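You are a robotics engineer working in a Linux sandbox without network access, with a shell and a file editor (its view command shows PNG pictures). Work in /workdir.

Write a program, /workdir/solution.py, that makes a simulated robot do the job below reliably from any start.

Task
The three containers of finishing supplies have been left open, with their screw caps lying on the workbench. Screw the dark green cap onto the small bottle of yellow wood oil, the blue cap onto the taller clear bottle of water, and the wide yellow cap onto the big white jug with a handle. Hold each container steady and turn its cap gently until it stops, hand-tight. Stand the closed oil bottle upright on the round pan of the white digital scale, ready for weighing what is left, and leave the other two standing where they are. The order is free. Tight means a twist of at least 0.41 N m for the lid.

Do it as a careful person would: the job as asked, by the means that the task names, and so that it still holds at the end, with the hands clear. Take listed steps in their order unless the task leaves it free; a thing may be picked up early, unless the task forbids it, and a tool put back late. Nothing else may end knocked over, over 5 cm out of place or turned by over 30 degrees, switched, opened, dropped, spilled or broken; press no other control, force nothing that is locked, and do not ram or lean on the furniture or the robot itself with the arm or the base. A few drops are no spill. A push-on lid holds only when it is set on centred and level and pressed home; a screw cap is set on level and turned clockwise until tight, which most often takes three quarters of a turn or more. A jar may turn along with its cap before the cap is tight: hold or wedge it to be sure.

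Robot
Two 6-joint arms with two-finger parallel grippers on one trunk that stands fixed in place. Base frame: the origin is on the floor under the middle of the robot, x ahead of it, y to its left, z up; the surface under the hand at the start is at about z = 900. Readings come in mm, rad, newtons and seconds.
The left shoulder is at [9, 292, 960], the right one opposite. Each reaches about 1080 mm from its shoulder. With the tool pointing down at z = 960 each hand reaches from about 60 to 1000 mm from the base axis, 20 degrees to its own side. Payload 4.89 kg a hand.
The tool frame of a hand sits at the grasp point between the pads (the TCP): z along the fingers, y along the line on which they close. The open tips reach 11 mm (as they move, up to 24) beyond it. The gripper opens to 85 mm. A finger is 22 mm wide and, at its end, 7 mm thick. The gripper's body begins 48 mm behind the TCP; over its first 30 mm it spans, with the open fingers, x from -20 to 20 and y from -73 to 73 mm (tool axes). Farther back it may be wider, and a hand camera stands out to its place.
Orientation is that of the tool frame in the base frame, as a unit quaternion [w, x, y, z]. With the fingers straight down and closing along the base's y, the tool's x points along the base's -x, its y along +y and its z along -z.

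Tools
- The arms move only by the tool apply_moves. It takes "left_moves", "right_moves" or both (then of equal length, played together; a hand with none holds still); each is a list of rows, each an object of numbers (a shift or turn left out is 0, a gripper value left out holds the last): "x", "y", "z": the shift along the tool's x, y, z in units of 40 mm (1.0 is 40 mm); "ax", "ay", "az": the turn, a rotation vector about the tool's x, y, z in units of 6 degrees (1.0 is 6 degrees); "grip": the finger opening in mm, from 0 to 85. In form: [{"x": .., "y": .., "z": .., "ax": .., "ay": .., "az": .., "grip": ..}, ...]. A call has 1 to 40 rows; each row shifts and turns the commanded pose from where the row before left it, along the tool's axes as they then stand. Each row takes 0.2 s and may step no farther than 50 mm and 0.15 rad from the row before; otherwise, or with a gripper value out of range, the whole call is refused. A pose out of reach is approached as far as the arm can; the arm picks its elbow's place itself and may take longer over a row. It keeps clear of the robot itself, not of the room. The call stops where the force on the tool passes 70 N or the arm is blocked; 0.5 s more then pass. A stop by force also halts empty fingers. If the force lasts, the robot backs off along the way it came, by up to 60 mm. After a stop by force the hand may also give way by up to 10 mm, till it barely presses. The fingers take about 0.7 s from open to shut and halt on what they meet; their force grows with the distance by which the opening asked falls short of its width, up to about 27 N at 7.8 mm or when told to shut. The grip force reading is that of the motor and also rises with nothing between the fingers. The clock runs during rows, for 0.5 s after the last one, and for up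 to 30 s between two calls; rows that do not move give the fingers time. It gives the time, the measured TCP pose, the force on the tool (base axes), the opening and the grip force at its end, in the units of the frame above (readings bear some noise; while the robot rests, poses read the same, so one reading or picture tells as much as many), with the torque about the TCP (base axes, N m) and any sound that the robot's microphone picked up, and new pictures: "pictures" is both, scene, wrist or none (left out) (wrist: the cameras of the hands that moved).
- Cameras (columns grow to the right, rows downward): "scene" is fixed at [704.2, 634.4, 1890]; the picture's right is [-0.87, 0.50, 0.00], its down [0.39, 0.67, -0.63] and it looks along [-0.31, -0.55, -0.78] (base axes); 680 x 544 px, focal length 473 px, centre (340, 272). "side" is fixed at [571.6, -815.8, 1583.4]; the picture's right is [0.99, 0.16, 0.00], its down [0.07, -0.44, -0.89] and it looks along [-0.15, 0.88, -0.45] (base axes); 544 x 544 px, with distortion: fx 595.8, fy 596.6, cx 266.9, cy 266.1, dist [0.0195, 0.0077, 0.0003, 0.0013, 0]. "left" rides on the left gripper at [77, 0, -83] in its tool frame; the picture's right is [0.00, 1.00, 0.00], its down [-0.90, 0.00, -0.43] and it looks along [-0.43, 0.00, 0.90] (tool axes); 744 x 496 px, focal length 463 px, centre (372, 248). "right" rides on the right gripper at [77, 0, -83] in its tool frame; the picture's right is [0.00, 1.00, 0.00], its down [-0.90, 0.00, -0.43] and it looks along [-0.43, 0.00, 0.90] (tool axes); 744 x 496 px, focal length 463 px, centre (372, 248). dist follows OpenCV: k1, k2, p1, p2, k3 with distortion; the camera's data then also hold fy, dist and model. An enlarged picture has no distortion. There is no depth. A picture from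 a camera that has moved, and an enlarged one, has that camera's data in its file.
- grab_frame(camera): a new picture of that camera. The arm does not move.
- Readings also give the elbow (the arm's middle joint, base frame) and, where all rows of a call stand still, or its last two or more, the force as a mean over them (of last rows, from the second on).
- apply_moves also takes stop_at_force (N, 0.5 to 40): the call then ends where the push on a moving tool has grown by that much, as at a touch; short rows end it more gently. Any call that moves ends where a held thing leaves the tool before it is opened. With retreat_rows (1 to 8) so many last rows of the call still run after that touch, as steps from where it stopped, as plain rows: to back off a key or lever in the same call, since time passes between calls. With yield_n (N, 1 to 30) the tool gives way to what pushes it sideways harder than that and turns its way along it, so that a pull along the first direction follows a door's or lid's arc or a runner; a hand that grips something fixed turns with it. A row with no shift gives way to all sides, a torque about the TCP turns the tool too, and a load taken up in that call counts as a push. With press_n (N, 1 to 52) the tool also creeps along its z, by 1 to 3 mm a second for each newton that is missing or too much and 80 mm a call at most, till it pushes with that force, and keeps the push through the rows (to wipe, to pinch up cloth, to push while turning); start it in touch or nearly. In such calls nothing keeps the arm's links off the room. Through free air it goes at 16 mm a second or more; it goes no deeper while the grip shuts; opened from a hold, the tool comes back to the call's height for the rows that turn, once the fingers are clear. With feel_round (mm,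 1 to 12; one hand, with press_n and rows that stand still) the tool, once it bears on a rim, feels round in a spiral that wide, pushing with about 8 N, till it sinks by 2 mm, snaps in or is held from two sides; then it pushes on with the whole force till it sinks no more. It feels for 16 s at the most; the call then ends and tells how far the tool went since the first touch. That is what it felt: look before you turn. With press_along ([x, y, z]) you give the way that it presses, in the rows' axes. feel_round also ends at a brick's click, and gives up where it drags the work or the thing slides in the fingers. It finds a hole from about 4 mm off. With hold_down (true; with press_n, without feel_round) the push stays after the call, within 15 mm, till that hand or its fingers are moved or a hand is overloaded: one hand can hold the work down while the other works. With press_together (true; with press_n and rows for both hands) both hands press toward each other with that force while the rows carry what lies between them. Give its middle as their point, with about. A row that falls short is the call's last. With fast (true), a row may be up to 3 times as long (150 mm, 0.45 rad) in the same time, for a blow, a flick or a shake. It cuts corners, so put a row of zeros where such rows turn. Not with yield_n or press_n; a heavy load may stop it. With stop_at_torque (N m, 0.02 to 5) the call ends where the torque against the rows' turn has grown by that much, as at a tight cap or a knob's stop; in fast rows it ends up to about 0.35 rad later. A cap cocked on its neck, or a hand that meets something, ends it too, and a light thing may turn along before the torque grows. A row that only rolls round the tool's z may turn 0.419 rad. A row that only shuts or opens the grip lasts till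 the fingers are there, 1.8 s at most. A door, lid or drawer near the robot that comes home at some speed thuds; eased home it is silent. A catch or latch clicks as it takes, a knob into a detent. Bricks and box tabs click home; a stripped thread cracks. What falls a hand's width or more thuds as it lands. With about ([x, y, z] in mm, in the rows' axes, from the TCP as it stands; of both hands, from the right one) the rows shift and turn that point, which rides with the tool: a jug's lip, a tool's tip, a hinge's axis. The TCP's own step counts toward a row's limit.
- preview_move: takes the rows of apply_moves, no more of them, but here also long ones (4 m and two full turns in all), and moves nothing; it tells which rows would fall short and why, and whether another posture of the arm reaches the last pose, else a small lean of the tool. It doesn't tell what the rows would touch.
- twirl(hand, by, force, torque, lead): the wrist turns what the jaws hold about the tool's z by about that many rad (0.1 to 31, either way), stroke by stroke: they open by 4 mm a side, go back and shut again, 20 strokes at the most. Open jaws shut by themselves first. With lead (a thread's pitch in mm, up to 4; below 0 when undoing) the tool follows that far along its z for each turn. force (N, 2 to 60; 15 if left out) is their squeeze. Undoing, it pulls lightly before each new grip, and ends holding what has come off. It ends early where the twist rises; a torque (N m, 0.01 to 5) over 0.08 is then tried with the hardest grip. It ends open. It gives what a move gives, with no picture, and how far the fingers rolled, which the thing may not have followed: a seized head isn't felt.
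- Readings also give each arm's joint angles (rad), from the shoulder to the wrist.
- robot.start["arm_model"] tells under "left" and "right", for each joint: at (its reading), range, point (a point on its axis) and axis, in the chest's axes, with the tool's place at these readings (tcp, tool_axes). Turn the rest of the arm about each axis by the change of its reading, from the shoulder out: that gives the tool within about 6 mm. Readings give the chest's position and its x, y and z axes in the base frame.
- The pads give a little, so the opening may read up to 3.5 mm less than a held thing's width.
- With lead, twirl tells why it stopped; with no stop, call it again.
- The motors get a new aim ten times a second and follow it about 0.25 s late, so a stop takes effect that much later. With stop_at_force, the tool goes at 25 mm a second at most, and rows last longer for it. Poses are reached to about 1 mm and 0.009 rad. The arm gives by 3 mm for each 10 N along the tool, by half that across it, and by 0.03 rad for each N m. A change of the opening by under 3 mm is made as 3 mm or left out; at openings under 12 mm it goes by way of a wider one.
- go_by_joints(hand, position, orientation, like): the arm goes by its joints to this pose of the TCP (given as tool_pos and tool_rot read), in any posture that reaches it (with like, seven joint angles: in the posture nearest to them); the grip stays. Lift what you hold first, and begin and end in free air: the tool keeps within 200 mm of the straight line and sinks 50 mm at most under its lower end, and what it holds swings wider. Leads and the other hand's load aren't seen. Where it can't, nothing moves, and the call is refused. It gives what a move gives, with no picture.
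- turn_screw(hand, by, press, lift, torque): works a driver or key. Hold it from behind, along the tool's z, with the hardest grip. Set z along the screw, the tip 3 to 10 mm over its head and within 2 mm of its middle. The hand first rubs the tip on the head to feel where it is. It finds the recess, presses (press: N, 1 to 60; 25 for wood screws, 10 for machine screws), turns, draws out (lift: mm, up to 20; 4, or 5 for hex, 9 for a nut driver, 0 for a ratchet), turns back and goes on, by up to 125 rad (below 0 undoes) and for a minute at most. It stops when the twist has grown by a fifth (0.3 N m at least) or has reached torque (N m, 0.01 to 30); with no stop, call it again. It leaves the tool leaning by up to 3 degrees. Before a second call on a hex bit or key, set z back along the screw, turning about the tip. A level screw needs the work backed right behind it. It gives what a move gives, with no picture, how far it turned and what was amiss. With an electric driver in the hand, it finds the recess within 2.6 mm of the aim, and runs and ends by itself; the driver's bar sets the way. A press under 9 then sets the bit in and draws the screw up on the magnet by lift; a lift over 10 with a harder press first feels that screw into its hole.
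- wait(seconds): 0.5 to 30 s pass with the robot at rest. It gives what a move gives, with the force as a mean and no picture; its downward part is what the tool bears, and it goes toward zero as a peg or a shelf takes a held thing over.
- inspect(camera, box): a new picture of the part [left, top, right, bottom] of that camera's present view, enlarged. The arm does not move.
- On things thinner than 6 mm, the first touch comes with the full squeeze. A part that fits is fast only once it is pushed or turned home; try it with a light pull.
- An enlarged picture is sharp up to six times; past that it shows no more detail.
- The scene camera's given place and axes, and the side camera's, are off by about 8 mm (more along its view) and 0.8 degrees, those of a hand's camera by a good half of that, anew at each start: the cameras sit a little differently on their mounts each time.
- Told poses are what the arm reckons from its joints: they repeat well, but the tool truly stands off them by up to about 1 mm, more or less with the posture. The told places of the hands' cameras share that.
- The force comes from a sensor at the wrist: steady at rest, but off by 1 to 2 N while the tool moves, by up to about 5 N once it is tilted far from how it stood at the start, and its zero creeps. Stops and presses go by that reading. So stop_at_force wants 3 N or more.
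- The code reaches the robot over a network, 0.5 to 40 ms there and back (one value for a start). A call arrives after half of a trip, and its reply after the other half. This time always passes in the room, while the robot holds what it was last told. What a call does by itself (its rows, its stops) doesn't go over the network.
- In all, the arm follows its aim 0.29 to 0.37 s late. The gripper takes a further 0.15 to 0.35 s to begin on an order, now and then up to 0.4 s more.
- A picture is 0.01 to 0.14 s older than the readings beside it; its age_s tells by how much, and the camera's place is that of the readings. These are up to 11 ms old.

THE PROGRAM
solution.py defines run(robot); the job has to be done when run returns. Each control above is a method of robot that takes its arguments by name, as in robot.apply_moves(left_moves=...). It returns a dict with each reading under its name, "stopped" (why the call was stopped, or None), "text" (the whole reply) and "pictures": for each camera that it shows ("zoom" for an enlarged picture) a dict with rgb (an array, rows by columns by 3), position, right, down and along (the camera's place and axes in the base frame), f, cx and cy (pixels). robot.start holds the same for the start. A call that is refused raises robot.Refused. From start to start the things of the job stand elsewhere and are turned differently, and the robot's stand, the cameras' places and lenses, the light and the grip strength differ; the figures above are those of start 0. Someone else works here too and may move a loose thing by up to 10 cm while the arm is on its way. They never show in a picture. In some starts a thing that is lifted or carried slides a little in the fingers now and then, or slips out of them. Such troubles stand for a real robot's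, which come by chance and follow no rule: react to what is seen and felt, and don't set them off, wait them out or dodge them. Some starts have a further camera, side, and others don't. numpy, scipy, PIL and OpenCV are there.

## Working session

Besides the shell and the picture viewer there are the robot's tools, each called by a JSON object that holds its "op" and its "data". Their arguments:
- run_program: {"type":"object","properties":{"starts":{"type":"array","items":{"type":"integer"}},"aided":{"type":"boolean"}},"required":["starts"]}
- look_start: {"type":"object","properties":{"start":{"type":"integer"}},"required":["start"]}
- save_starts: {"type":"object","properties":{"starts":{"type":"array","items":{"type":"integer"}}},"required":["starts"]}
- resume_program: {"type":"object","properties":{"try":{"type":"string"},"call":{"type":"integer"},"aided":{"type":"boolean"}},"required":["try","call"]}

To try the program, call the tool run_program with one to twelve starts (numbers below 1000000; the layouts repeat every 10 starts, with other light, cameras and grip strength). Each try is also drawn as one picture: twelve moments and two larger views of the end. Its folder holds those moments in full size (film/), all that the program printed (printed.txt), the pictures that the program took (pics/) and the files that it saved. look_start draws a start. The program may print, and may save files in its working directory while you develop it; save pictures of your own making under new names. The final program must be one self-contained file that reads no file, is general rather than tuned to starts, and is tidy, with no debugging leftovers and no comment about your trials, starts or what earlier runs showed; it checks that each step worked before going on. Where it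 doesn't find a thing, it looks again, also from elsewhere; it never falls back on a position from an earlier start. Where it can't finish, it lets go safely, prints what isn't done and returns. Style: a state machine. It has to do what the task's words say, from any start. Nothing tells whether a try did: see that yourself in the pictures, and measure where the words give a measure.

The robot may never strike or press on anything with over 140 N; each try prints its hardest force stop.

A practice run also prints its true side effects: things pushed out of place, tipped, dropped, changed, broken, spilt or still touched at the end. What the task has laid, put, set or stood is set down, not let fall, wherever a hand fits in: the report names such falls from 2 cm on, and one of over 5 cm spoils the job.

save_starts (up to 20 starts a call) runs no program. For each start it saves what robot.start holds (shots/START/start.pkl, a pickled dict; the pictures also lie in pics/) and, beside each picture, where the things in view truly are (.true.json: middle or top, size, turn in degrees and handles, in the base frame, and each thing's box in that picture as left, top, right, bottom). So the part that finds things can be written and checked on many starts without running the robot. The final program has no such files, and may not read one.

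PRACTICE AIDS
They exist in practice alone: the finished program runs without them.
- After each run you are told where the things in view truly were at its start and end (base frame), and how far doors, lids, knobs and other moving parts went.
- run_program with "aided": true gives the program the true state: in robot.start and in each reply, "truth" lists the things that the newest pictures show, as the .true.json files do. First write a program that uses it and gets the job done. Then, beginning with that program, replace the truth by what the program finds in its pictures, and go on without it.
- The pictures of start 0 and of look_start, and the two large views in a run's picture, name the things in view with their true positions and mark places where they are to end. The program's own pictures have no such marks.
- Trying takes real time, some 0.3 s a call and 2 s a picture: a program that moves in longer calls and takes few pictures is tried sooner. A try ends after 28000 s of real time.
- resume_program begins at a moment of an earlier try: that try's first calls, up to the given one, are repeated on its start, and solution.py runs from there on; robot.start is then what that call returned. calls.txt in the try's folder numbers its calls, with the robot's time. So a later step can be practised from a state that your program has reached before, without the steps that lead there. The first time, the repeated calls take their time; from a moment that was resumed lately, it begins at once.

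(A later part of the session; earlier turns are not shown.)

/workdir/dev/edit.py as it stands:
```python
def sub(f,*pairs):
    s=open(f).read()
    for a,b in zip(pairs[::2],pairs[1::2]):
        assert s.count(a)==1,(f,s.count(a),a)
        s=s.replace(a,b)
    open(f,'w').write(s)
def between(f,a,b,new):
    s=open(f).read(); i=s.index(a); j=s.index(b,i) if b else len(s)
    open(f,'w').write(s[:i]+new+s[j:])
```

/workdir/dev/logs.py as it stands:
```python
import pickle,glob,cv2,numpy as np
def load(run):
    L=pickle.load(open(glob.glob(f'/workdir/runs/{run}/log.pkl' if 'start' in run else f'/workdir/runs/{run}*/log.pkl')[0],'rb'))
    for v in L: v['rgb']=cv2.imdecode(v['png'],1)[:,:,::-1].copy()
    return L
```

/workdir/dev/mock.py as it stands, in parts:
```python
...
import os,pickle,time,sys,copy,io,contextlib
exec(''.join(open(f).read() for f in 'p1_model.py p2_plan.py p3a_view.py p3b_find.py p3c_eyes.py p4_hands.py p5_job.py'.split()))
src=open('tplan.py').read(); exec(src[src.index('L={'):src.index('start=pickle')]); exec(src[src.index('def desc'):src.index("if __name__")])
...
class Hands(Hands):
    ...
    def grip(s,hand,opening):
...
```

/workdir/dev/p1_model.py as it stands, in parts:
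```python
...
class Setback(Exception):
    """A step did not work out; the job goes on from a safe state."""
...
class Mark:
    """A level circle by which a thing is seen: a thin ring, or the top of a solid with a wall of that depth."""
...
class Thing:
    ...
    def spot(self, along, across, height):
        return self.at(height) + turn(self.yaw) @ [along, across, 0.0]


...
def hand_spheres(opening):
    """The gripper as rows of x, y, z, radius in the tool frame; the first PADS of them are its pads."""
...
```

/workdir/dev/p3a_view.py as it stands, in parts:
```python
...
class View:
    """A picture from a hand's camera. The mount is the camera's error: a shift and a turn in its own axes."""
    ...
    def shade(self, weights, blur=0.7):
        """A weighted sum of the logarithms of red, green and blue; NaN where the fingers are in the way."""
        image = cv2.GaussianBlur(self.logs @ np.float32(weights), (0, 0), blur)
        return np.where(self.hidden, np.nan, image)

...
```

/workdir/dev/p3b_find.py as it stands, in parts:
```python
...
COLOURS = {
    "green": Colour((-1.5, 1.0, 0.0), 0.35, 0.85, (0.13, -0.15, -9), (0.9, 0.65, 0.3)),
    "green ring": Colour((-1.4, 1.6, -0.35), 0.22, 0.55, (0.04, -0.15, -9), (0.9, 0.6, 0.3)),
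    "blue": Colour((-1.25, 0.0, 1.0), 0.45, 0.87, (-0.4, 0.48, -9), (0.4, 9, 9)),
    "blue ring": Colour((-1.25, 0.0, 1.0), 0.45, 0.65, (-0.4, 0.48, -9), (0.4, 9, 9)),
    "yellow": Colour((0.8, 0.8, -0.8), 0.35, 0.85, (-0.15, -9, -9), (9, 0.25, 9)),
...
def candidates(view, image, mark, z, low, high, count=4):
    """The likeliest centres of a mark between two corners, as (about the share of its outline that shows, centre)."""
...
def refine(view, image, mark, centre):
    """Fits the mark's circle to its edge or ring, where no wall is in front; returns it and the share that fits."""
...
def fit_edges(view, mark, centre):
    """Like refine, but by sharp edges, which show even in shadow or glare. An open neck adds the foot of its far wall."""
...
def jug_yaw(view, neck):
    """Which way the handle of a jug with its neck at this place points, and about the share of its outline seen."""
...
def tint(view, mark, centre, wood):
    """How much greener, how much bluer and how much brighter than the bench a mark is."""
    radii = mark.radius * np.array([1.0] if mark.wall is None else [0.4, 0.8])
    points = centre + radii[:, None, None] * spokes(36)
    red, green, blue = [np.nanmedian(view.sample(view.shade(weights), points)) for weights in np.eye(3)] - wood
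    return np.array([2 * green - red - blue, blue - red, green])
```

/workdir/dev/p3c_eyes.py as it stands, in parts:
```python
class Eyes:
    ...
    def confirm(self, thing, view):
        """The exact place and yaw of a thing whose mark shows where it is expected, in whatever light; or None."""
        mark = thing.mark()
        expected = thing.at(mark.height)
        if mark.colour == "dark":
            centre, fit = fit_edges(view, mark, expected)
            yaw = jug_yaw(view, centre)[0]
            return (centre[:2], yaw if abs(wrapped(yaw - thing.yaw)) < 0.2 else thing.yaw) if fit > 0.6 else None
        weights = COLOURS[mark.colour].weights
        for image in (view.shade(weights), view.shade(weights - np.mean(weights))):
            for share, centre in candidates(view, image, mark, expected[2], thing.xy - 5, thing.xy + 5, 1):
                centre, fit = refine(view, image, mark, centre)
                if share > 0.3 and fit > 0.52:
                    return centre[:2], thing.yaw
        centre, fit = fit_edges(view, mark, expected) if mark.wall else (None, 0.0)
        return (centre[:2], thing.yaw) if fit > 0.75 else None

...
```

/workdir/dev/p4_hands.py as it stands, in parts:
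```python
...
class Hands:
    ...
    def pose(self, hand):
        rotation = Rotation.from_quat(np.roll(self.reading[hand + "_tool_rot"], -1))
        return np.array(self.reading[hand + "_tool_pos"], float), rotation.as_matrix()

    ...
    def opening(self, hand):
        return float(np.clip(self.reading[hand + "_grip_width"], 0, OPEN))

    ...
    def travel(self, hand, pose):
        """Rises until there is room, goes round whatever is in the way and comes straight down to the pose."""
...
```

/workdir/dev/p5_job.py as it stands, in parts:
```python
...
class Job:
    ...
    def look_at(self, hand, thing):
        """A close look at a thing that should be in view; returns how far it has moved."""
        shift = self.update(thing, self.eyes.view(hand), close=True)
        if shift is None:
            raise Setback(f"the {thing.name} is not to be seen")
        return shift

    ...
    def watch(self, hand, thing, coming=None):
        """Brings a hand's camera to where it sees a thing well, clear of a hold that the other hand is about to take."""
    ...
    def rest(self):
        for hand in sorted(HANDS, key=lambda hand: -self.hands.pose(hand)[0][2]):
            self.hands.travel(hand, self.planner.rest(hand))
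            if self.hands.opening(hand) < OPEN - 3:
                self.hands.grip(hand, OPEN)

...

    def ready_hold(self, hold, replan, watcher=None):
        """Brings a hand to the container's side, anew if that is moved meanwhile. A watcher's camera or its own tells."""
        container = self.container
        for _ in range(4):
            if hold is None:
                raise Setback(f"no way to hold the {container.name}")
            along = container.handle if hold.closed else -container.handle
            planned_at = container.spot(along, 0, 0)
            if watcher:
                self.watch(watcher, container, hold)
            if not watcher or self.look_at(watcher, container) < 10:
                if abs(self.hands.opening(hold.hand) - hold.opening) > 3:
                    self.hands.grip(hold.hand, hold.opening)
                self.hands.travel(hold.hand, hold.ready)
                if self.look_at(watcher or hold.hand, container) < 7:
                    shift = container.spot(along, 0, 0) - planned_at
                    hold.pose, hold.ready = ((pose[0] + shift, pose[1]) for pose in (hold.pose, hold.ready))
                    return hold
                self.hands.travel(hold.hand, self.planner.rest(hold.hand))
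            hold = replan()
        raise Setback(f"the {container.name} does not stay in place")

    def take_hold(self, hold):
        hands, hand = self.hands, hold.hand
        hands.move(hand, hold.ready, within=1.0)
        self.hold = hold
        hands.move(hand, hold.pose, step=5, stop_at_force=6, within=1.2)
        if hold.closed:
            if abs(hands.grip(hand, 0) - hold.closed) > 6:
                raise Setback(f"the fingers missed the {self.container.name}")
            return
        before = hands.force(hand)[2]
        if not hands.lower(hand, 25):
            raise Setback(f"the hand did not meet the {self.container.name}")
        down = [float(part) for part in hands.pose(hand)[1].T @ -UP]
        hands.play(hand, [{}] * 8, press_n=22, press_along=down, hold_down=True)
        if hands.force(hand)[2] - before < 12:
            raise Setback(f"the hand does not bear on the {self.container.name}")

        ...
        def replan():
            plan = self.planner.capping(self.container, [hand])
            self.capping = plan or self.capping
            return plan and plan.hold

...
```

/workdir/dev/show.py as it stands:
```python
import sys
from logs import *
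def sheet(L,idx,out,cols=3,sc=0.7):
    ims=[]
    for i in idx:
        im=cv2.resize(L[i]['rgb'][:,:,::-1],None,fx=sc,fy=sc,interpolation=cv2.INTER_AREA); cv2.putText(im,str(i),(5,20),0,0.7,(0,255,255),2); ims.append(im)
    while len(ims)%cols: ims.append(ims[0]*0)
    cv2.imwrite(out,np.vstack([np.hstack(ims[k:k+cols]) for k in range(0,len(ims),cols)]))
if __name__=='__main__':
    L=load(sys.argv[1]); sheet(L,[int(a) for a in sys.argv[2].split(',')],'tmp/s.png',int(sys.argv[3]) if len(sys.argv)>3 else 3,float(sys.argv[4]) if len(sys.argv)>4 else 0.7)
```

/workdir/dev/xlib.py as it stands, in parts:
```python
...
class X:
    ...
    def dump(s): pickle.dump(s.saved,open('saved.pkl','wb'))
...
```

{"op": "run_program", "data": {"starts": [74,75,76,77,78,79,80,81], "aided": true}}

```text
start 74: the program ran to its end; ended at 649 s after 447 calls; force stops 0; side effects: none; picture: runs/024_start74/film.png
truly, at the start (base frame, mm): bottle of wood oil middle [423.0, 120.0, 974.0], turned -78.0 degrees; bottle of clean water middle [504.0, -68.0, 994.0], turned -20.0 degrees; deionised water jug middle [467.0, -396.0, 1034.0], turned -104.0 degrees; scale pan top [832.0, 291.0, 937.0], turned -90.0 degrees; lid middle [350.0, -200.0, 911.0], turned -90.0 degrees
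truly, at the end (base frame, mm): bottle of wood oil middle [832.0, 291.0, 1012.0], turned -169.0 degrees; bottle of clean water middle [503.0, -69.0, 994.0], turned -21.0 degrees; deionised water jug middle [467.0, -396.0, 1034.0], turned -104.0 degrees; scale pan top [832.0, 291.0, 937.0], turned -90.0 degrees; lid middle [467.0, -396.0, 1160.0], turned 31.0 degrees; lid middle [503.0, -69.0, 1083.0], turned 27.0 degrees
truly, parts that move: blue scale tare button slides from 0 (shut) to 2 (open) mm: -0 at the start, -0 to -0 on the way, -0 at the end; pink scale power button slides from 0 (shut) to 2 (open) mm: -0 at the start, -0 to -0 on the way, -0 at the end
shifted oil bottle [66.  5.]
The dark green cap is on the oil bottle, at 0.58 N m.
shifted oil bottle [69.  5.]
Setback in take_bottle: the fingers missed the oil bottle
shifted blue cap [43. 10.]
The blue cap is on the water bottle, at 0.59 N m.
shifted yellow cap [42. 31.]
The yellow cap is on the jug, at 0.96 N m.
Done: all three caps are tight and the oil bottle stands on the scale.
cpu 40 s, real 1017 s, 58 pictures, 389 moves, clock 649

start 75: the program ran to its end; ended at 1606 s after 1223 calls; force stops 0; side effects: oil tipped; picture: runs/024_start75/film.png
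truly, at the start (base frame, mm): bottle of wood oil middle [614.0, 328.0, 974.0], turned -3.0 degrees; bottle of clean water middle [565.0, 103.0, 994.0], turned 38.0 degrees; deionised water jug middle [527.0, -344.0, 1034.0], turned -22.0 degrees; scale pan top [881.0, 342.0, 937.0], turned -90.0 degrees; lid middle [400.0, -150.0, 911.0], turned -90.0 degrees
truly, at the end (base frame, mm): bottle of wood oil middle [509.0, 361.0, 930.0], turned -73.0 degrees; bottle of clean water middle [565.0, 102.0, 994.0], turned 36.0 degrees; deionised water jug middle [527.0, -344.0, 1034.0], turned -22.0 degrees; scale pan top [881.0, 342.0, 937.0], turned -90.0 degrees; lid middle [527.0, -344.0, 1160.0], turned -7.0 degrees; lid middle [565.0, 102.0, 1083.0], turned 33.0 degrees
truly, parts that move: blue scale tare button slides from 0 (shut) to 2 (open) mm: -0 at the start, -0 to -0 on the way, -0 at the end; pink scale power button slides from 0 (shut) to 2 (open) mm: -0 at the start, -0 to -0 on the way, -0 at the end
shifted dark green cap [ 43. -46.]
The dark green cap is on the oil bottle, at 0.62 N m.
shifted oil bottle [-41.  56.]
Setback in take_bottle: the left hand did not get through: it fell short
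The blue cap is on the water bottle, at 0.59 N m.
The yellow cap is on the jug, at 0.96 N m.
Setback in choose: no way to go on; the oil bottle is not found
Setback in choose: no way to go on; the oil bottle is not found
Setback in choose: no way to go on; the oil bottle is not found
Setback in choose: no way to go on; the oil bottle is not found
Setback in choose: no way to go on; the oil bottle is not found
Setback in choose: no way to go on; the oil bottle is not found
Setback in choose: no way to go on; the oil bottle is not found
Setback in choose: no way to go on; the oil bottle is not found
Setback in choose: no way to go on; the oil bottle is not found
Setback in choose: no way to go on; the oil bottle is not found
Setback in choose: no way to go on; the oil bottle is not found
Not done: the oil bottle does not stand on the scale's pan.
cpu 55 s, real 2628 s, 224 pictures, 999 moves, clock 1606

start 76: the program ran to its end; ended at 883 s after 571 calls; force stops 0; side effects: none; picture: runs/024_start76/film.png
truly, at the start (base frame, mm): bottle of wood oil middle [590.0, 164.0, 974.0], turned -17.0 degrees; bottle of clean water middle [626.0, -103.0, 994.0], turned -174.0 degrees; deionised water jug middle [565.0, -378.0, 1034.0], turned -166.0 degrees; scale pan top [882.0, 341.0, 937.0], turned -90.0 degrees; lid middle [400.0, 100.0, 908.0], turned -90.0 degrees; lid middle [400.0, -150.0, 911.0], turned -90.0 degrees
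truly, at the end (base frame, mm): bottle of wood oil middle [885.0, 341.0, 1012.0], turned 110.0 degrees; bottle of clean water middle [627.0, -102.0, 994.0], turned -175.0 degrees; deionised water jug middle [565.0, -379.0, 1034.0], turned -166.0 degrees; scale pan top [882.0, 341.0, 937.0], turned -90.0 degrees; lid middle [565.0, -379.0, 1160.0], turned 37.0 degrees
truly, parts that move: blue scale tare button slides from 0 (shut) to 2 (open) mm: -0 at the start, -0 to -0 on the way, -0 at the end; pink scale power button slides from 0 (shut) to 2 (open) mm: -0 at the start, -0 to -0 on the way, -0 at the end
shifted oil bottle [ 40. -77.]
Setback in steady_container: the right arm did not get through: stopped in row 4 (right hand): the held thing left the tool; the commanded pose is now the measured one
The dark green cap is on the oil bottle, at 0.66 N m.
shifted oil bottle [-34.  15.]
shifted water bottle [-34.  37.]
Setback in set_cap: the blue cap does not go over the neck
The blue cap is on the water bottle, at 0.66 N m.
shifted jug [58. 23.]
Setback in steady_container: the jug is not to be seen
The yellow cap is on the jug, at 0.95 N m.
Done: all three caps are tight and the oil bottle stands on the scale.
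cpu 42 s, real 1327 s, 76 pictures, 495 moves, clock 883

start 77: the program ran to its end; ended at 741 s after 479 calls; force stops 0; side effects: none; picture: runs/024_start77/film.png
truly, at the start (base frame, mm): bottle of wood oil middle [610.0, 127.0, 974.0], turned 16.0 degrees; bottle of clean water middle [534.0, -153.0, 994.0], turned 102.0 degrees; deionised water jug middle [501.0, -361.0, 1034.0], turned 58.0 degrees; scale pan top [782.0, 291.0, 937.0], turned -90.0 degrees; lid middle [300.0, -200.0, 911.0], turned -90.0 degrees; lid middle [300.0, 50.0, 908.0], turned -90.0 degrees; lid middle [330.0, 270.0, 908.0], turned -90.0 degrees
truly, at the end (base frame, mm): bottle of wood oil middle [784.0, 290.0, 1012.0], turned 105.0 degrees; bottle of clean water middle [534.0, -154.0, 994.0], turned 102.0 degrees; deionised water jug middle [501.0, -361.0, 1034.0], turned 57.0 degrees; scale pan top [782.0, 291.0, 937.0], turned -90.0 degrees; lid middle [501.0, -361.0, 1160.0], turned 58.0 degrees; lid middle [534.0, -154.0, 1083.0], turned 49.0 degrees
truly, parts that move: blue scale tare button slides from 0 (shut) to 2 (open) mm: -0 at the start, -0 to -0 on the way, -0 at the end; pink scale power button slides from 0 (shut) to 2 (open) mm: -0 at the start, -0 to -0 on the way, -0 at the end
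shifted dark green cap [-36. -12.]
The dark green cap is on the oil bottle, at 0.66 N m.
shifted oil bottle [-39. -79.]
Setback in take_bottle: the oil bottle is not to be seen
shifted water bottle [45. 69.]
Setback in steady_container: the water bottle is not to be seen
The blue cap is on the water bottle, at 0.64 N m.
shifted jug [42.  6.]
Setback in steady_container: the jug is not to be seen
The yellow cap is on the jug, at 1.22 N m.
Done: all three caps are tight and the oil bottle stands on the scale.
cpu 41 s, real 1113 s, 65 pictures, 414 moves, clock 741

start 78: the program ran to its end; ended at 704 s after 449 calls; force stops 0; side effects: none; picture: runs/024_start78/film.png
truly, at the start (base frame, mm): bottle of wood oil middle [496.0, 68.0, 974.0], turned 57.0 degrees; bottle of clean water middle [605.0, 85.0, 994.0], turned 135.0 degrees; deionised water jug middle [580.0, -242.0, 1034.0], turned 113.0 degrees; scale pan top [832.0, 291.0, 937.0], turned -90.0 degrees; lid middle [350.0, -200.0, 911.0], turned -90.0 degrees; lid middle [350.0, 50.0, 908.0], turned -90.0 degrees; lid middle [380.0, 270.0, 908.0], turned -90.0 degrees
truly, at the end (base frame, mm): bottle of wood oil middle [833.0, 290.0, 1012.0], turned 88.0 degrees; bottle of clean water middle [602.0, 86.0, 994.0], turned 133.0 degrees; deionised water jug middle [578.0, -242.0, 1034.0], turned 110.0 degrees; scale pan top [832.0, 291.0, 937.0], turned -90.0 degrees; lid middle [578.0, -242.0, 1160.0], turned 49.0 degrees
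truly, parts that move: blue scale tare button slides from 0 (shut) to 2 (open) mm: -0 at the start, -0 to -0 on the way, -0 at the end; pink scale power button slides from 0 (shut) to 2 (open) mm: -0 at the start, -0 to -0 on the way, -0 at the end
shifted oil bottle [ 32. -77.]
Setback in steady_container: the oil bottle is not to be seen
The dark green cap is on the oil bottle, at 0.60 N m.
shifted oil bottle [33. 74.]
Setback in take_bottle: the oil bottle is not to be seen
shifted blue cap [73. 45.]
Setback in fetch_cap: the blue cap is not to be seen
The blue cap is on the water bottle, at 0.58 N m.
shifted jug [-66.  48.]
The yellow cap is on the jug, at 1.00 N m.
Done: all three caps are tight and the oil bottle stands on the scale.
cpu 67 s, real 1120 s, 60 pictures, 389 moves, clock 704

start 79: the program ran to its end; ended at 631 s after 415 calls; force stops 0; side effects: none; picture: runs/024_start79/film.png
truly, at the start (base frame, mm): bottle of wood oil middle [633.0, 139.0, 974.0], turned -169.0 degrees; bottle of clean water middle [462.0, -38.0, 994.0], turned -40.0 degrees; deionised water jug middle [539.0, -267.0, 1034.0], turned -102.0 degrees; scale pan top [882.0, 291.0, 937.0], turned -90.0 degrees; lid middle [400.0, 50.0, 908.0], turned -90.0 degrees; lid middle [430.0, 270.0, 908.0], turned -90.0 degrees
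truly, at the end (base frame, mm): bottle of wood oil middle [886.0, 290.0, 1012.0], turned -75.0 degrees; bottle of clean water middle [460.0, -37.0, 994.0], turned -43.0 degrees; deionised water jug middle [538.0, -267.0, 1034.0], turned -103.0 degrees; scale pan top [882.0, 291.0, 937.0], turned -90.0 degrees; lid middle [538.0, -267.0, 1160.0], turned 47.0 degrees; lid middle [460.0, -37.0, 1083.0], turned 16.0 degrees
truly, parts that move: blue scale tare button slides from 0 (shut) to 2 (open) mm: -0 at the start, -0 to -0 on the way, -0 at the end; pink scale power button slides from 0 (shut) to 2 (open) mm: -0 at the start, -0 to -0 on the way, -0 at the end
shifted dark green cap [47. -2.]
The dark green cap is on the oil bottle, at 0.59 N m.
shifted oil bottle [-37.  19.]
shifted water bottle [ 31. -19.]
The blue cap is on the water bottle, at 0.59 N m.
shifted yellow cap [-61. -49.]
The yellow cap is on the jug, at 0.95 N m.
Done: all three caps are tight and the oil bottle stands on the scale.
cpu 31 s, real 965 s, 53 pictures, 362 moves, clock 632

start 80: the program ran to its end; ended at 652 s after 437 calls; force stops 0; side effects: none; picture: runs/024_start80/film.png
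truly, at the start (base frame, mm): bottle of wood oil middle [439.0, 78.0, 974.0], turned 128.0 degrees; bottle of clean water middle [426.0, -52.0, 994.0], turned -126.0 degrees; deionised water jug middle [477.0, -200.0, 1034.0], turned 176.0 degrees; scale pan top [782.0, 291.0, 937.0], turned -90.0 degrees; lid middle [300.0, -200.0, 911.0], turned -90.0 degrees
truly, at the end (base frame, mm): bottle of wood oil middle [782.0, 292.0, 1012.0], turned 37.0 degrees; bottle of clean water middle [422.0, -53.0, 994.0], turned -134.0 degrees; deionised water jug middle [476.0, -200.0, 1034.0], turned 175.0 degrees; scale pan top [782.0, 291.0, 937.0], turned -90.0 degrees; lid middle [476.0, -200.0, 1160.0], turned 56.0 degrees; lid middle [422.0, -53.0, 1083.0], turned 9.0 degrees
truly, parts that move: blue scale tare button slides from 0 (shut) to 2 (open) mm: -0 at the start, -0 to -0 on the way, -0 at the end; pink scale power button slides from 0 (shut) to 2 (open) mm: -0 at the start, -0 to -0 on the way, -0 at the end
shifted oil bottle [-21. -33.]
The dark green cap is on the oil bottle, at 0.60 N m.
shifted oil bottle [ 57. -40.]
Setback in take_bottle: the oil bottle is not to be seen
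shifted water bottle [-1. 42.]
The blue cap is on the water bottle, at 0.60 N m.
shifted yellow cap [-7. 53.]
The yellow cap is on the jug, at 0.96 N m.
Done: all three caps are tight and the oil bottle stands on the scale.
cpu 34 s, real 1028 s, 53 pictures, 384 moves, clock 652

start 81: the program ran to its end; ended at 685 s after 456 calls; force stops 0; side effects: none; picture: runs/024_start81/film.png
truly, at the start (base frame, mm): bottle of wood oil middle [353.0, 190.0, 974.0], turned 97.0 degrees; bottle of clean water middle [475.0, 116.0, 994.0], turned 102.0 degrees; deionised water jug middle [508.0, -83.0, 1034.0], turned -149.0 degrees; scale pan top [831.0, 342.0, 937.0], turned -90.0 degrees; lid middle [350.0, -150.0, 911.0], turned -90.0 degrees; lid middle [350.0, 100.0, 908.0], turned -90.0 degrees; lid middle [380.0, 320.0, 908.0], turned -90.0 degrees
truly, at the end (base frame, mm): bottle of wood oil middle [832.0, 341.0, 1012.0], turned -44.0 degrees; bottle of clean water middle [477.0, 115.0, 994.0], turned 103.0 degrees; deionised water jug middle [508.0, -83.0, 1034.0], turned -150.0 degrees; scale pan top [831.0, 342.0, 937.0], turned -90.0 degrees; lid middle [508.0, -83.0, 1160.0], turned 64.0 degrees; lid middle [477.0, 115.0, 1083.0], turned 55.0 degrees
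truly, parts that move: blue scale tare button slides from 0 (shut) to 2 (open) mm: -0 at the start, -0 to -0 on the way, -0 at the end; pink scale power button slides from 0 (shut) to 2 (open) mm: -0 at the start, -0 to -0 on the way, -0 at the end
shifted oil bottle [-11.  44.]
Setback in steady_container: the right hand can't get a view of the oil bottle
The dark green cap is on the oil bottle, at 0.65 N m.
shifted oil bottle [33. 15.]
Setback in take_bottle: the oil bottle is not to be seen
shifted water bottle [-22. -31.]
The blue cap is on the water bottle, at 0.68 N m.
shifted jug [73. 23.]
The yellow cap is on the jug, at 0.98 N m.
Done: all three caps are tight and the oil bottle stands on the scale.
cpu 37 s, real 1069 s, 60 pictures, 396 moves, clock 685
```

```bash
cd /workdir/dev; python ev.py 024_start75 24 31; grep -n "take_bottle" /workdir/runs/024_start75/trace.txt | cut -c1-200 | head; echo; python ev.py 024_start74 24 34; grep -n "take_bottle" /workdir/runs/024_start74/trace.txt | cut -c1-200 | head -20
```

```text
24 l [614, 328, 1093] tighten oil(-0.5,0.7)
25 l [614, 328, 1130] let_go oil(-0.6,1.0)
26 l [420, 231, 1350] look_over sca(-0.0,-0.7) oil(-1.2,0.7) wat(-0.6,0.2) -jug bluC?[399, 100] yelC?[399, -148]
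27 r [520, -330, 1350] look_over jug(0.9,-0.1)y1
28 l [420, 130, 1350] look_over sca(-0.1,-1.1) -oil wat(-0.7,0.3) -jug bluC(-0.9,0.4) yelC?[399, -150]
29 r [520, -330, 1349] look_over -oil jug(1.3,-0.3)y1
30 l [420, 409, 1350] look_over -oil
153:268.2 l travel<ready_hold<take_bottle n15 p[639.7, 369.6, 1057.7] q6 -0.201 F[1.8, 0.0, 49.1] T0.29 w82.3/0.0  
154:269.4 l move<travel<ready_hold<take_bottle n1 p[638.2, 374.9, 1021.4] q6 -0.11 F[-2.4, -0.2, 0.5] T-0.01 w86.1/0.1  thud {'heard': 'thud'}

24 r [330, -130, 1350] look_over -sca oil(-0.8,-0.7) wat(-1.0,-0.2) -jug bluC?[349, 49] yelC(-0.7,-0.7)
25 r [420, -329, 1350] look_over -sca jug(-0.4,-0.6)y1
26 l [650, 330, 1351] look_over sca(-0.2,-0.9)
27 l [559, 112, 1041] ready_hold oil(63.1,-4.7)
28 l [556, 115, 1040] ready_hold oil(69.9,-2.6)
29 l [562, 118, 1040] ready_hold oil(72.8,-1.4)
30 r [330, -130, 1350] look_over -sca oil(-0.6,-0.9) wat(-0.9,-0.5) -jug bluC?[349, 49] yelC(-0.5,-0.6)
31 r [420, -330, 1350] look_over -sca jug(-1.1,-1.1)y1
32 l [650, 329, 1350] look_over sca(0.2,-1.2)
33 l [474, 75, 1040] ready_hold oil(0.6,-1.4)
144:236.3 l travel<ready_hold<take_bottle n16 p[557.5, 112.5, 1039.4] q6 0.072 F[-1.4, 0.0, -0.1] T0.02 w85.0/0.0  
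145:237.1 l move<travel<ready_hold<take_bottle n1 p[559.3, 111.5, 1040.6] q6 0.066 F[-1.6, 0.3, -0.7] T0.04 w85.0/0.1  
146:241.0 l travel<ready_hold<take_bottle n16 p[330.9, 330.6, 1348.8] q6 -0.169 F[0.4, -0.7, -0.4] T0.01 w85.0/0.1  
147:241.8 l move<travel<ready_hold<take_bottle n1 p[329.0, 329.8, 1350.3] q6 -0.166 F[-0.4, -0.1, -0.1] T0.03 w85.0/0.0  
148:248.0 l travel<ready_hold<take_bottle n16 p[554.8, 114.9, 1040.7] q6 0.15 F[-0.7, -0.9, -0.2] T-0.05 w85.0/0.1  
149:248.8 l move<travel<ready_hold<take_bottle n1 p[555.5, 114.8, 1039.7] q6 0.143 F[-1.6, -0.6, -0.2] T-0.03 w85.0/0.0  
150:252.7 l travel<ready_hold<take_bottle n16 p[328.6, 329.3, 1349.7] q6 -0.166 F[1.0, 0.7, 0.1] T0.02 w85.0/0.1  
151:253.5 l move<travel<ready_hold<take_bottle n1 p[330.1, 330.2, 1350.2] q6 -0.169 F[0.1, -0.1, -0.5] T0.0 w85.0/0.0  
152:259.6 l travel<ready_hold<take_bottle n16 p[560.7, 117.7, 1038.7] q6 0.143 F[-1.3, -0.7, -0.4] T-0.04 w85.0/0.0  
153:260.4 l move<travel<ready_hold<take_bottle n1 p[562.1, 117.5, 1040.1] q6 0.148 F[-0.7, -0.2, -0.1] T0.04 w85.0/0.1  
154:261.3 l move<take_hold<take_bottle n1 p[565.0, 118.7, 1039.9] q6 0.143 F[-0.9, -0.1, 0.2] T0.03 w85.0/0.0  
155:265.7 l move<take_hold<take_bottle n19 p[502.0, 119.0, 972.5] q6 0.152 F[-0.9, -0.1, 0.1] T0.04 w85.0/0.1  
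156:266.5 l move<take_hold<take_bottle n1 p[503.3, 118.3, 971.4] q6 0.159 F[-1.3, -0.7, 0.1] T-0.04 w85.0/0.1  
157:268.5 l grip<take_hold<take_bottle n1 p[503.3, 118.3, 971.4] q6 0.159 F[-1.3, -0.8, 0.2] T-0.07 w0.0/23.6  
176:303.3 l travel<ready_hold<take_bottle n15 p[472.3, 73.6, 1059.8] q6 -0.115 F[-0.5, 0.7, -0.8] T0.03 w85.0/0.0  
177:304.1 l move<travel<ready_hold<take_bottle n1 p[475.8, 74.1, 1059.9] q6 -0.119 F[-0.3, 1.2, -0.7] T0.09 w85.0/0.0  
178:304.9 l move<travel<ready_hold<take_bottle n1 p[474.4, 74.7, 1039.7] q6 -0.119 F[-1.1, 1.6, -0.7] T0.08 w85.0/0.0  
179:305.7 l move<take_hold<take_bottle n1 p[476.5, 73.2, 1040.1] q6 -0.113 F[-0.5, 0.6, 0.0] T0.04 w85.0/0.1  
180:310.1 l move<take_hold<take_bottle n19 p[428.5, 113.5, 971.8] q6 -0.122 F[0.2, 1.0, -0.3] T0.12 w85.0/0.0  
181:311.9 l grip<take_hold<take_bottle n1 p[428.5, 113.5, 971.8] q6 -0.124 F[0.4, 0.9, -0.3] T0.11 w58.9/28.9  
```

```bash
cd /workdir/dev; python show.py 024_start74 27,28,29,33 2 0.9
```

```text
(no output)
```

View /workdir/dev/tmp/s.png

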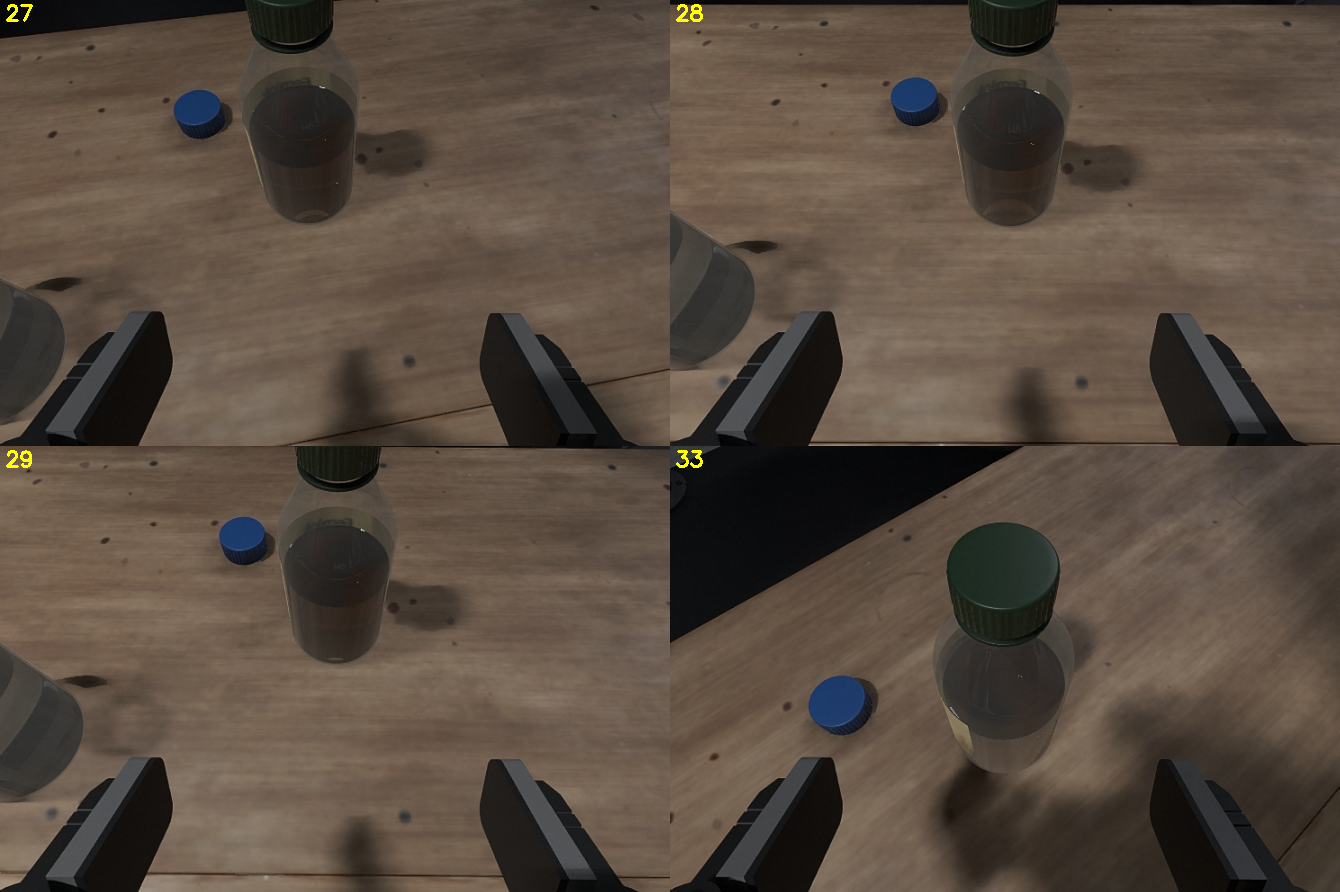

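```bash
cd /workdir/dev; cat > conf.py <<'E'
import sys,glob,pickle,collections
exec(''.join(open(f).read() for f in 'p1_model.py p2_plan.py p3a_view.py p3b_find.py p3c_eyes.py'.split()))
from logs import load
def view_of(v):
    (p,R),sp=v['pose'],hand_spheres(v['width'])
    return View(v['hand'],v,v['mount'],(p+sp[:,:3]@R.T,sp[:,3]))
class T:
    def __init__(s,m,foot,xy,yaw): s.m,s.foot,s.xy,s.yaw=Mark(*m),foot,xy,yaw
    def mark(s): return s.m
    def at(s,h): return np.array([*s.xy,s.foot+h])
def feats(view,t,wood):
    mark=t.mark(); e=t.at(mark.height); out={}
    if mark.colour=='dark':
        c,f=fit_edges(view,mark,e); out['edge']=f; out['outl']=jug_yaw(view,c)[1]; out['tint']=tint(view,mark,c,wood); out['ce']=c[:2]; return out
    w=COLOURS[mark.colour].weights
    for k,im in enumerate((view.shade(w),view.shade(w-np.mean(w)))):
        out[f's{k}']=out[f'f{k}']=0
        for sh,c in candidates(view,im,mark,e[2],t.xy-5,t.xy+5,1):
            c,f=refine(view,im,mark,c); out[f's{k}'],out[f'f{k}'],out[f'c{k}'],out[f't{k}']=sh,f,c[:2],tint(view,mark,c,wood)
    if mark.wall:
        c,f=fit_edges(view,mark,e); out['edge']=f; out['ce']=c[:2]; out['tint']=tint(view,mark,c,wood)
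    return out
def one(run):
    import warnings; warnings.simplefilter('ignore')
    rng=np.random.default_rng(1); R=[]
    for i,v in enumerate(load(run)):
        if 'look_at' not in v['where'] or 'mount' not in v: continue
        for n,r in v['found'].items():
            if r is None or len(r)>2 and r[2]: continue
            view=view_of(v); m,foot=v['marks'][n]
            R.append((run,i,n,m[0],[w for w in v['where'] if w not in('view','look_at')][:2],0,feats(view,T(m,foot,r[0],r[1]),v['wood'])))
            for _ in range(6):
                a=rng.uniform(0,7); d=rng.uniform(14,100)*np.array([np.cos(a),np.sin(a)])
                R.append((run,i,n,m[0],None,d,feats(view,T(m,foot,r[0]+d,r[1]),v['wood'])))
    return R
if __name__=='__main__':
    from multiprocessing import Pool
    runs=[d.split('/')[2] for d in sorted(glob.glob('../runs/*/log.pkl')) if d.split('/')[2][:3] in('016','022','023','024')]
    with Pool(2) as p: R=sum(p.map(one,runs),[])
    pickle.dump(R,open('tmp/conf.pkl','wb')); print(len(R))
E
export OMP_NUM_THREADS=1 OPENBLAS_NUM_THREADS=1; time python conf.py
cat > conf2.py <<'E'
import pickle,numpy as np,collections
R=pickle.load(open('tmp/conf.pkl','rb'))
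def path(c,f):
    if c=='dark': return 'edge' if f['edge']>.6 else None
    for k in '01':
        if f['s'+k]>.3 and f['f'+k]>.52: return k
    return 'edge' if f.get('edge',0)>.75 else None
C=collections.Counter((c,'true' if w else 'false',path(c,f)) for _,_,n,c,w,d,f in R)
for k in sorted(C,key=str): print(k,C[k])
E
python conf2.py
```

```text
6251
('blue ring', 'false', None) 744
('blue ring', 'true', '0') 124
('blue', 'false', '0') 1
('blue', 'false', '1') 1
('blue', 'false', None) 964
('blue', 'true', '0') 161
('dark', 'false', None) 714
('dark', 'true', 'edge') 119
('green ring', 'false', None) 696
('green ring', 'true', '0') 116
('green', 'false', '0') 7
('green', 'false', '1') 3
('green', 'false', None) 1238
('green', 'true', '0') 203
('green', 'true', '1') 5
('yellow', 'false', '0') 6
('yellow', 'false', '1') 6
('yellow', 'false', None) 978
('yellow', 'true', '0') 164
('yellow', 'true', '1') 1
real	1m37.369s
user	2m57.128s
sys	0m1.724s
```

```bash
cd /workdir/dev; cat >> conf2.py <<'E'
np.set_printoptions(precision=2,suppress=True)
print('false accepts')
for run,i,n,c,w,d,f in R:
    p=path(c,f)
    if not w and p: print(run,i,n,d.round(),p,'%.2f %.2f | %.2f %.2f'%(f['s0'],f['f0'],f['s1'],f['f1']),f['t'+p],'e%.2f'%f['edge'])
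print('weak true')
for run,i,n,c,w,d,f in R:
    p=path(c,f)
    if w and p in('0','1') and f['s'+p]*f['f'+p]<.5: print(run,i,n,w[0],p,'%.2f %.2f | %.2f %.2f'%(f['s0'],f['f0'],f['s1'],f['f1']),f['t'+p],'e%.2f'%f.get('edge',0))
E
python conf2.py | sed -n '/false accepts/,$p' | cut -c1-130
```

```text
false accepts
016_start37 25 oil bottle [ -3. -35.] 0 0.77 0.79 | 0.38 0.72 [ 0.    0.22 -0.58] e0.51
016_start37 35 water bottle [-23. -14.] 1 0.33 0.51 | 0.31 0.56 [ 0.03  0.28 -0.11] e0.38
016_start38 27 oil bottle [-5. 14.] 1 0.50 0.24 | 0.31 0.65 [ 0.19  0.37 -0.13] e0.34
016_start40 25 oil bottle [50. -1.] 0 0.35 0.70 | 0.10 0.05 [-0.05  0.09 -0.61] e0.51
016_start43 51 jug [15.  5.] 1 0.51 0.34 | 0.46 0.69 [ 0.92 -1.05 -0.38] e0.19
016_start47 25 oil bottle [ -3. -35.] 1 0.70 0.25 | 0.40 0.61 [ 0.02  0.23 -0.58] e0.53
022_start56 80 yellow cap [12.  8.] 0 0.52 0.95 | 0.57 0.94 [ 1.07 -1.27 -0.33] e0.23
022_start58 25 oil bottle [ 25. -14.] 0 0.61 0.55 | 0.33 0.19 [-0.    0.23 -0.7 ] e0.45
022_start58 38 blue cap [-35. -20.] 0 0.59 0.53 | 0.67 0.60 [ 0.42 -0.42  0.45] e0.45
022_start58 71 jug [12.  8.] 0 0.64 0.78 | 0.59 0.81 [ 0.95 -1.08 -0.24] e0.31
022_start59 96 jug [12.  8.] 1 0.35 0.21 | 0.37 0.99 [ 0.55 -0.58 -0.4 ] e0.38
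022_start60 91 jug [12.  8.] 0 0.65 0.76 | 0.59 0.87 [ 1.09 -1.25 -0.15] e0.40
022_start61 51 oil bottle [27. 22.] 0 0.82 0.69 | 0.30 0.35 [-0.03  0.12 -0.47] e0.59
022_start61 87 jug [12.  8.] 1 0.54 0.14 | 0.59 0.97 [ 0.91 -0.95 -0.44] e0.36
022_start61 88 jug [19. 10.] 0 0.69 0.58 | 0.21 0.00 [0.06 0.28 0.83] e0.37
023_start73 52 jug [ 7. 15.] 0 0.49 0.83 | 0.42 0.46 [ 0.86 -0.97 -0.33] e0.31
024_start74 54 jug [12.  8.] 1 0.51 0.24 | 0.62 0.98 [ 1.03 -1.18 -0.65] e0.42
024_start76 40 oil bottle [23. 22.] 0 0.42 0.53 | 0.30 0.08 [-0.02  0.15 -0.76] e0.41
024_start76 67 yellow cap [12.  8.] 0 0.61 0.88 | 0.52 0.97 [ 1.01 -1.13 -0.44] e0.32
024_start77 62 jug [12.  8.] 1 0.58 0.14 | 0.61 1.00 [ 0.91 -1.02 -0.19] e0.29
024_start78 27 oil bottle [ 25. -14.] 0 0.61 0.52 | 0.48 0.25 [-0.01  0.28 -0.62] e0.74
024_start78 27 oil bottle [-36.  20.] 1 0.52 0.39 | 0.30 0.57 [-0.04  0.14 -1.77] e0.61
024_start80 50 jug [ 7. 15.] 1 0.45 0.05 | 0.51 0.79 [ 1.07 -1.19 -0.18] e0.23
024_start81 36 oil bottle [27. 22.] 0 0.68 0.59 | 0.31 0.28 [-0.06  0.14 -0.68] e0.57
weak true
016_start38 21 oil bottle ready_hold 0 0.52 0.86 | 0.52 0.76 [ 0.1   0.27 -1.07] e0.00
016_start38 22 oil bottle set_cap 0 0.42 0.74 | 0.58 0.67 [ 0.16  0.25 -1.37] e0.00
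016_start38 28 oil bottle tighten 0 0.48 0.76 | 0.66 0.90 [ 0.09  0.36 -0.  ] e0.86
016_start39 22 oil bottle set_cap 0 0.47 0.85 | 0.63 0.72 [ 0.13  0.29 -0.92] e0.00
016_start40 20 oil bottle set_cap 0 0.49 0.92 | 0.45 0.72 [ 0.25  0.26 -1.64] e0.00
016_start41 19 oil bottle set_cap 0 0.51 0.83 | 0.48 0.68 [ 0.39  0.34 -1.43] e0.00
016_start43 25 oil bottle set_cap 0 0.54 0.75 | 0.76 0.90 [ 0.17  0.23 -0.42] e0.00
016_start43 26 oil bottle tighten 0 0.61 0.67 | 0.76 0.93 [ 0.27  0.36 -0.34] e0.87
016_start46 23 oil bottle set_cap 0 0.55 0.83 | 0.53 0.72 [ 0.39  0.3  -1.15] e0.00
016_start48 21 oil bottle tighten 0 0.49 0.63 | 0.61 0.88 [ 0.11  0.37 -0.06] e0.82
022_start56 32 oil bottle set_cap 0 0.58 0.85 | 0.55 0.81 [ 0.41  0.34 -1.41] e0.00
022_start58 23 oil bottle ready_hold 0 0.51 0.89 | 0.56 0.75 [ 0.11  0.32 -0.77] e0.00
022_start58 24 oil bottle set_cap 0 0.48 0.83 | 0.57 0.68 [ 0.3   0.37 -1.16] e0.00
022_start58 25 oil bottle tighten 0 0.59 0.53 | 0.77 0.87 [ 0.24  0.37 -0.55] e0.94
022_start59 37 oil bottle tighten 0 0.69 0.70 | 0.80 1.00 [ 0.2   0.39 -0.95] e0.86
022_start60 23 oil bottle ready_hold 0 0.50 0.90 | 0.46 0.68 [ 0.38  0.26 -1.59] e0.00
022_start60 24 oil bottle set_cap 0 0.47 0.81 | 0.49 0.69 [ 0.4   0.24 -1.69] e0.00
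023_start63 23 oil bottle set_cap 0 0.66 0.74 | 0.83 0.88 [ 0.18  0.28 -0.45] e0.00
023_start63 24 oil bottle tighten 0 0.62 0.80 | 0.72 0.95 [ 0.27  0.37 -0.44] e0.91
023_start68 22 oil bottle set_cap 0 0.67 0.72 | 0.84 0.81 [ 0.19  0.28 -0.31] e0.00
023_start68 24 oil bottle let_go 0 0.47 0.97 | 0.87 1.00 [0.09 0.38 0.34] e0.81
023_start70 20 oil bottle set_cap 0 0.45 0.74 | 0.44 0.64 [ 0.32  0.28 -1.52] e0.00
023_start71 21 oil bottle set_cap 0 0.56 0.75 | 0.52 0.64 [ 0.43  0.39 -1.5 ] e0.00
023_start73 21 oil bottle set_cap 0 0.55 0.76 | 0.75 0.92 [ 0.16  0.2  -0.3 ] e0.00
023_start73 22 oil bottle tighten 0 0.48 0.59 | 0.66 0.84 [ 0.21  0.34 -0.26] e0.86
023_start73 23 oil bottle let_go 0 0.49 0.98 | 0.79 1.00 [0.11 0.32 0.1 ] e0.93
024_start74 27 oil bottle ready_hold 0 0.62 0.70 | 0.29 0.15 [-0.04  0.21 -0.72] e0.55
024_start78 26 oil bottle set_cap 0 0.53 0.85 | 0.60 0.75 [ 0.26  0.37 -1.35] e0.00
024_start79 23 oil bottle tighten 0 0.71 0.60 | 0.79 0.90 [ 0.18  0.38 -0.58] e0.83
024_start80 21 oil bottle set_cap 0 0.48 0.72 | 0.50 0.64 [ 0.23  0.27 -1.37] e0.00
024_start81 26 oil bottle set_cap 0 0.57 0.78 | 0.53 0.64 [ 0.33  0.3  -1.46] e0.00
```

```bash
cd /workdir/dev; cat > conf3.py <<'E'
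import pickle,numpy as np,collections
exec(open('conf2.py').read().split('C=coll')[0])
np.set_printoptions(precision=2,suppress=True)
for c in ('green','green ring','blue','blue ring','yellow'):
    T=np.array([f['t'+path(c,f)] for run,i,n,cc,w,d,f in R if w and cc==c and (run,i) not in [('024_start74',k) for k in (27,28,29)]])
    print(c,np.sort(T[:,0])[[0,1,2,5,-3,-1]],np.sort(T[:,1])[[0,1,2,5,-3,-1]],np.sort(T[:,2])[[0,-3,-1]])
    M=np.array([(f['s0']*f['f0'],f['s1']*f['f1'],f.get('edge',0)) for run,i,n,cc,w,d,f in R if w and cc==c and (run,i) not in [('024_start74',k) for k in (27,28,29)]])
    print('    best product',np.sort(M[:,:2].max(1))[:8],'chroma',np.sort(M[:,1])[:8])
E
python conf3.py
```

```text
green [0.04 0.06 0.08 0.1  0.65 0.66] [0.32 0.32 0.32 0.34 0.46 0.47] [-2.16  0.14  0.34]
    best product [0.54 0.55 0.6  0.62 0.67 0.67 0.68 0.69] chroma [0.54 0.55 0.6  0.62 0.67 0.67 0.68 0.69]
green ring [0.09 0.1  0.1  0.11 0.44 0.45] [0.16 0.16 0.17 0.18 0.4  0.41] [-1.7  -0.31 -0.26]
    best product [0.33 0.34 0.38 0.39 0.4  0.42 0.42 0.44] chroma [0.28 0.31 0.32 0.32 0.33 0.33 0.34 0.34]
blue [-0.14 -0.13 -0.12 -0.11  0.12  0.14] [0.69 0.79 0.8  0.87 1.49 1.51] [-1.62  0.08  0.31]
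    best product [0.87 0.88 0.93 0.93 0.95 0.95 0.95 0.96] chroma [0.87 0.88 0.93 0.93 0.95 0.95 0.95 0.96]
blue ring [-0.29 -0.29 -0.29 -0.22  0.07  0.09] [0.64 0.68 0.68 0.7  1.23 1.25] [-1.41 -0.05 -0.02]
    best product [0.64 0.69 0.73 0.82 0.84 0.84 0.84 0.85] chroma [0.64 0.67 0.7  0.82 0.83 0.84 0.84 0.85]
yellow [0.19 0.53 0.53 0.57 1.22 1.27] [-1.42 -1.38 -1.37 -1.3  -0.59 -0.07] [-0.93  0.53  0.65]
    best product [0.82 0.82 0.83 0.83 0.85 0.87 0.87 0.87] chroma [0.68 0.8  0.81 0.82 0.83 0.83 0.83 0.84]
```

```bash
cd /workdir/dev; python - <<'E'
from edit import *
sub('p3c_eyes.py','''        weights = COLOURS[mark.colour].weights
        for image in (view.shade(weights), view.shade(weights - np.mean(weights))):
            for share, centre in candidates(view, image, mark, expected[2], thing.xy - 5, thing.xy + 5, 1):
                centre, fit = refine(view, image, mark, centre)
                if share > 0.3 and fit > 0.52:
                    return centre[:2], thing.yaw
''','''        weights = COLOURS[mark.colour].weights
        shades = view.shade(weights), view.shade(weights - np.mean(weights))  # the second is blind to brightness
        for image, least in zip(shades, (0.65, 0.35) if mark.wall else (0.2, 0.2)):
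            for share, centre in candidates(view, image, mark, expected[2], thing.xy - 5, thing.xy + 5, 1):
                centre, fit = refine(view, image, mark, centre)
                if fit > 0.52 and share * fit > least:
                    return centre[:2], thing.yaw
''','if fit > 0.75 else None','if fit > 0.78 else None')
between('p5_job.py','    def ready_hold','    def take_hold','''    def ready_hold(self, hold, replan, watcher=None):
        """Brings a hand to the container's side, anew if that is moved meanwhile; the watcher looks, or else that hand."""
        container = self.container
        for _ in range(4):
            if hold is None:
                raise Setback(f"no way to hold the {container.name}")
            along = container.handle if hold.closed else -container.handle
            planned_at, looker = container.spot(along, 0, 0), watcher or hold.hand
            self.watch(looker, container, watcher and hold)
            if self.look_at(looker, container) < 10:
                if abs(self.hands.opening(hold.hand) - hold.opening) > 3:
                    self.hands.grip(hold.hand, hold.opening)
                self.hands.travel(hold.hand, hold.ready)
                if self.look_at(looker, container) < 7:
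                    shift = container.spot(along, 0, 0) - planned_at
                    hold.pose, hold.ready = ((pose[0] + shift, pose[1]) for pose in (hold.pose, hold.ready))
                    return hold
            self.hands.travel(hold.hand, self.planner.rest(hold.hand))
            hold = replan()
        raise Setback(f"the {container.name} does not stay in place")

''')
E
cat > conf4.py <<'E'
import pickle,numpy as np,collections
R=pickle.load(open('tmp/conf.pkl','rb'))
def path(c,f):
    if c=='dark': return 'edge' if f['edge']>.6 else None
    for k,l in zip('01',(.2,.2) if 'ring' in c else (.65,.35)):
        if f['s'+k]*f['f'+k]>l and f['f'+k]>.52: return k
    return 'edge' if f.get('edge',0)>.78 else None
C=collections.Counter((c,'true' if w else 'false' if np.hypot(*d)>20 else 'near',path(c,f)) for _,_,n,c,w,d,f in R)
for k in sorted(C,key=str): print(k,C[k])
D=[np.hypot(*(f['c0']-f['c1'])) for _,_,n,c,w,d,f in R if w and path(c,f)=='1']; print(np.round(D,2))
E
python conf4.py; export OMP_NUM_THREADS=1 OPENBLAS_NUM_THREADS=1; time python mock.py 1 100 130
```

```text
('blue ring', 'false', None) 740
('blue ring', 'near', None) 4
('blue ring', 'true', '0') 124
('blue', 'false', '1') 1
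('blue', 'false', None) 943
('blue', 'near', None) 22
('blue', 'true', '0') 161
('dark', 'false', None) 660
('dark', 'near', None) 54
('dark', 'true', 'edge') 119
('green ring', 'false', None) 643
('green ring', 'near', None) 53
('green ring', 'true', '0') 116
('green', 'false', None) 1091
('green', 'near', None) 157
('green', 'true', '0') 184
('green', 'true', '1') 21
('green', 'true', None) 3
('yellow', 'false', None) 886
('yellow', 'near', '1') 9
('yellow', 'near', None) 95
('yellow', 'true', '0') 162
('yellow', 'true', '1') 3
[0.82 0.58 1.81 0.76 0.56 0.74 0.72 0.36 3.76 0.98 0.26 0.07 0.51 0.29
 0.23 0.9  2.17 0.38 0.11 0.07 2.17 0.49 1.03 0.35]
30 of 30
real	6m6.690s
user	11m18.056s
sys	0m29.753s
```

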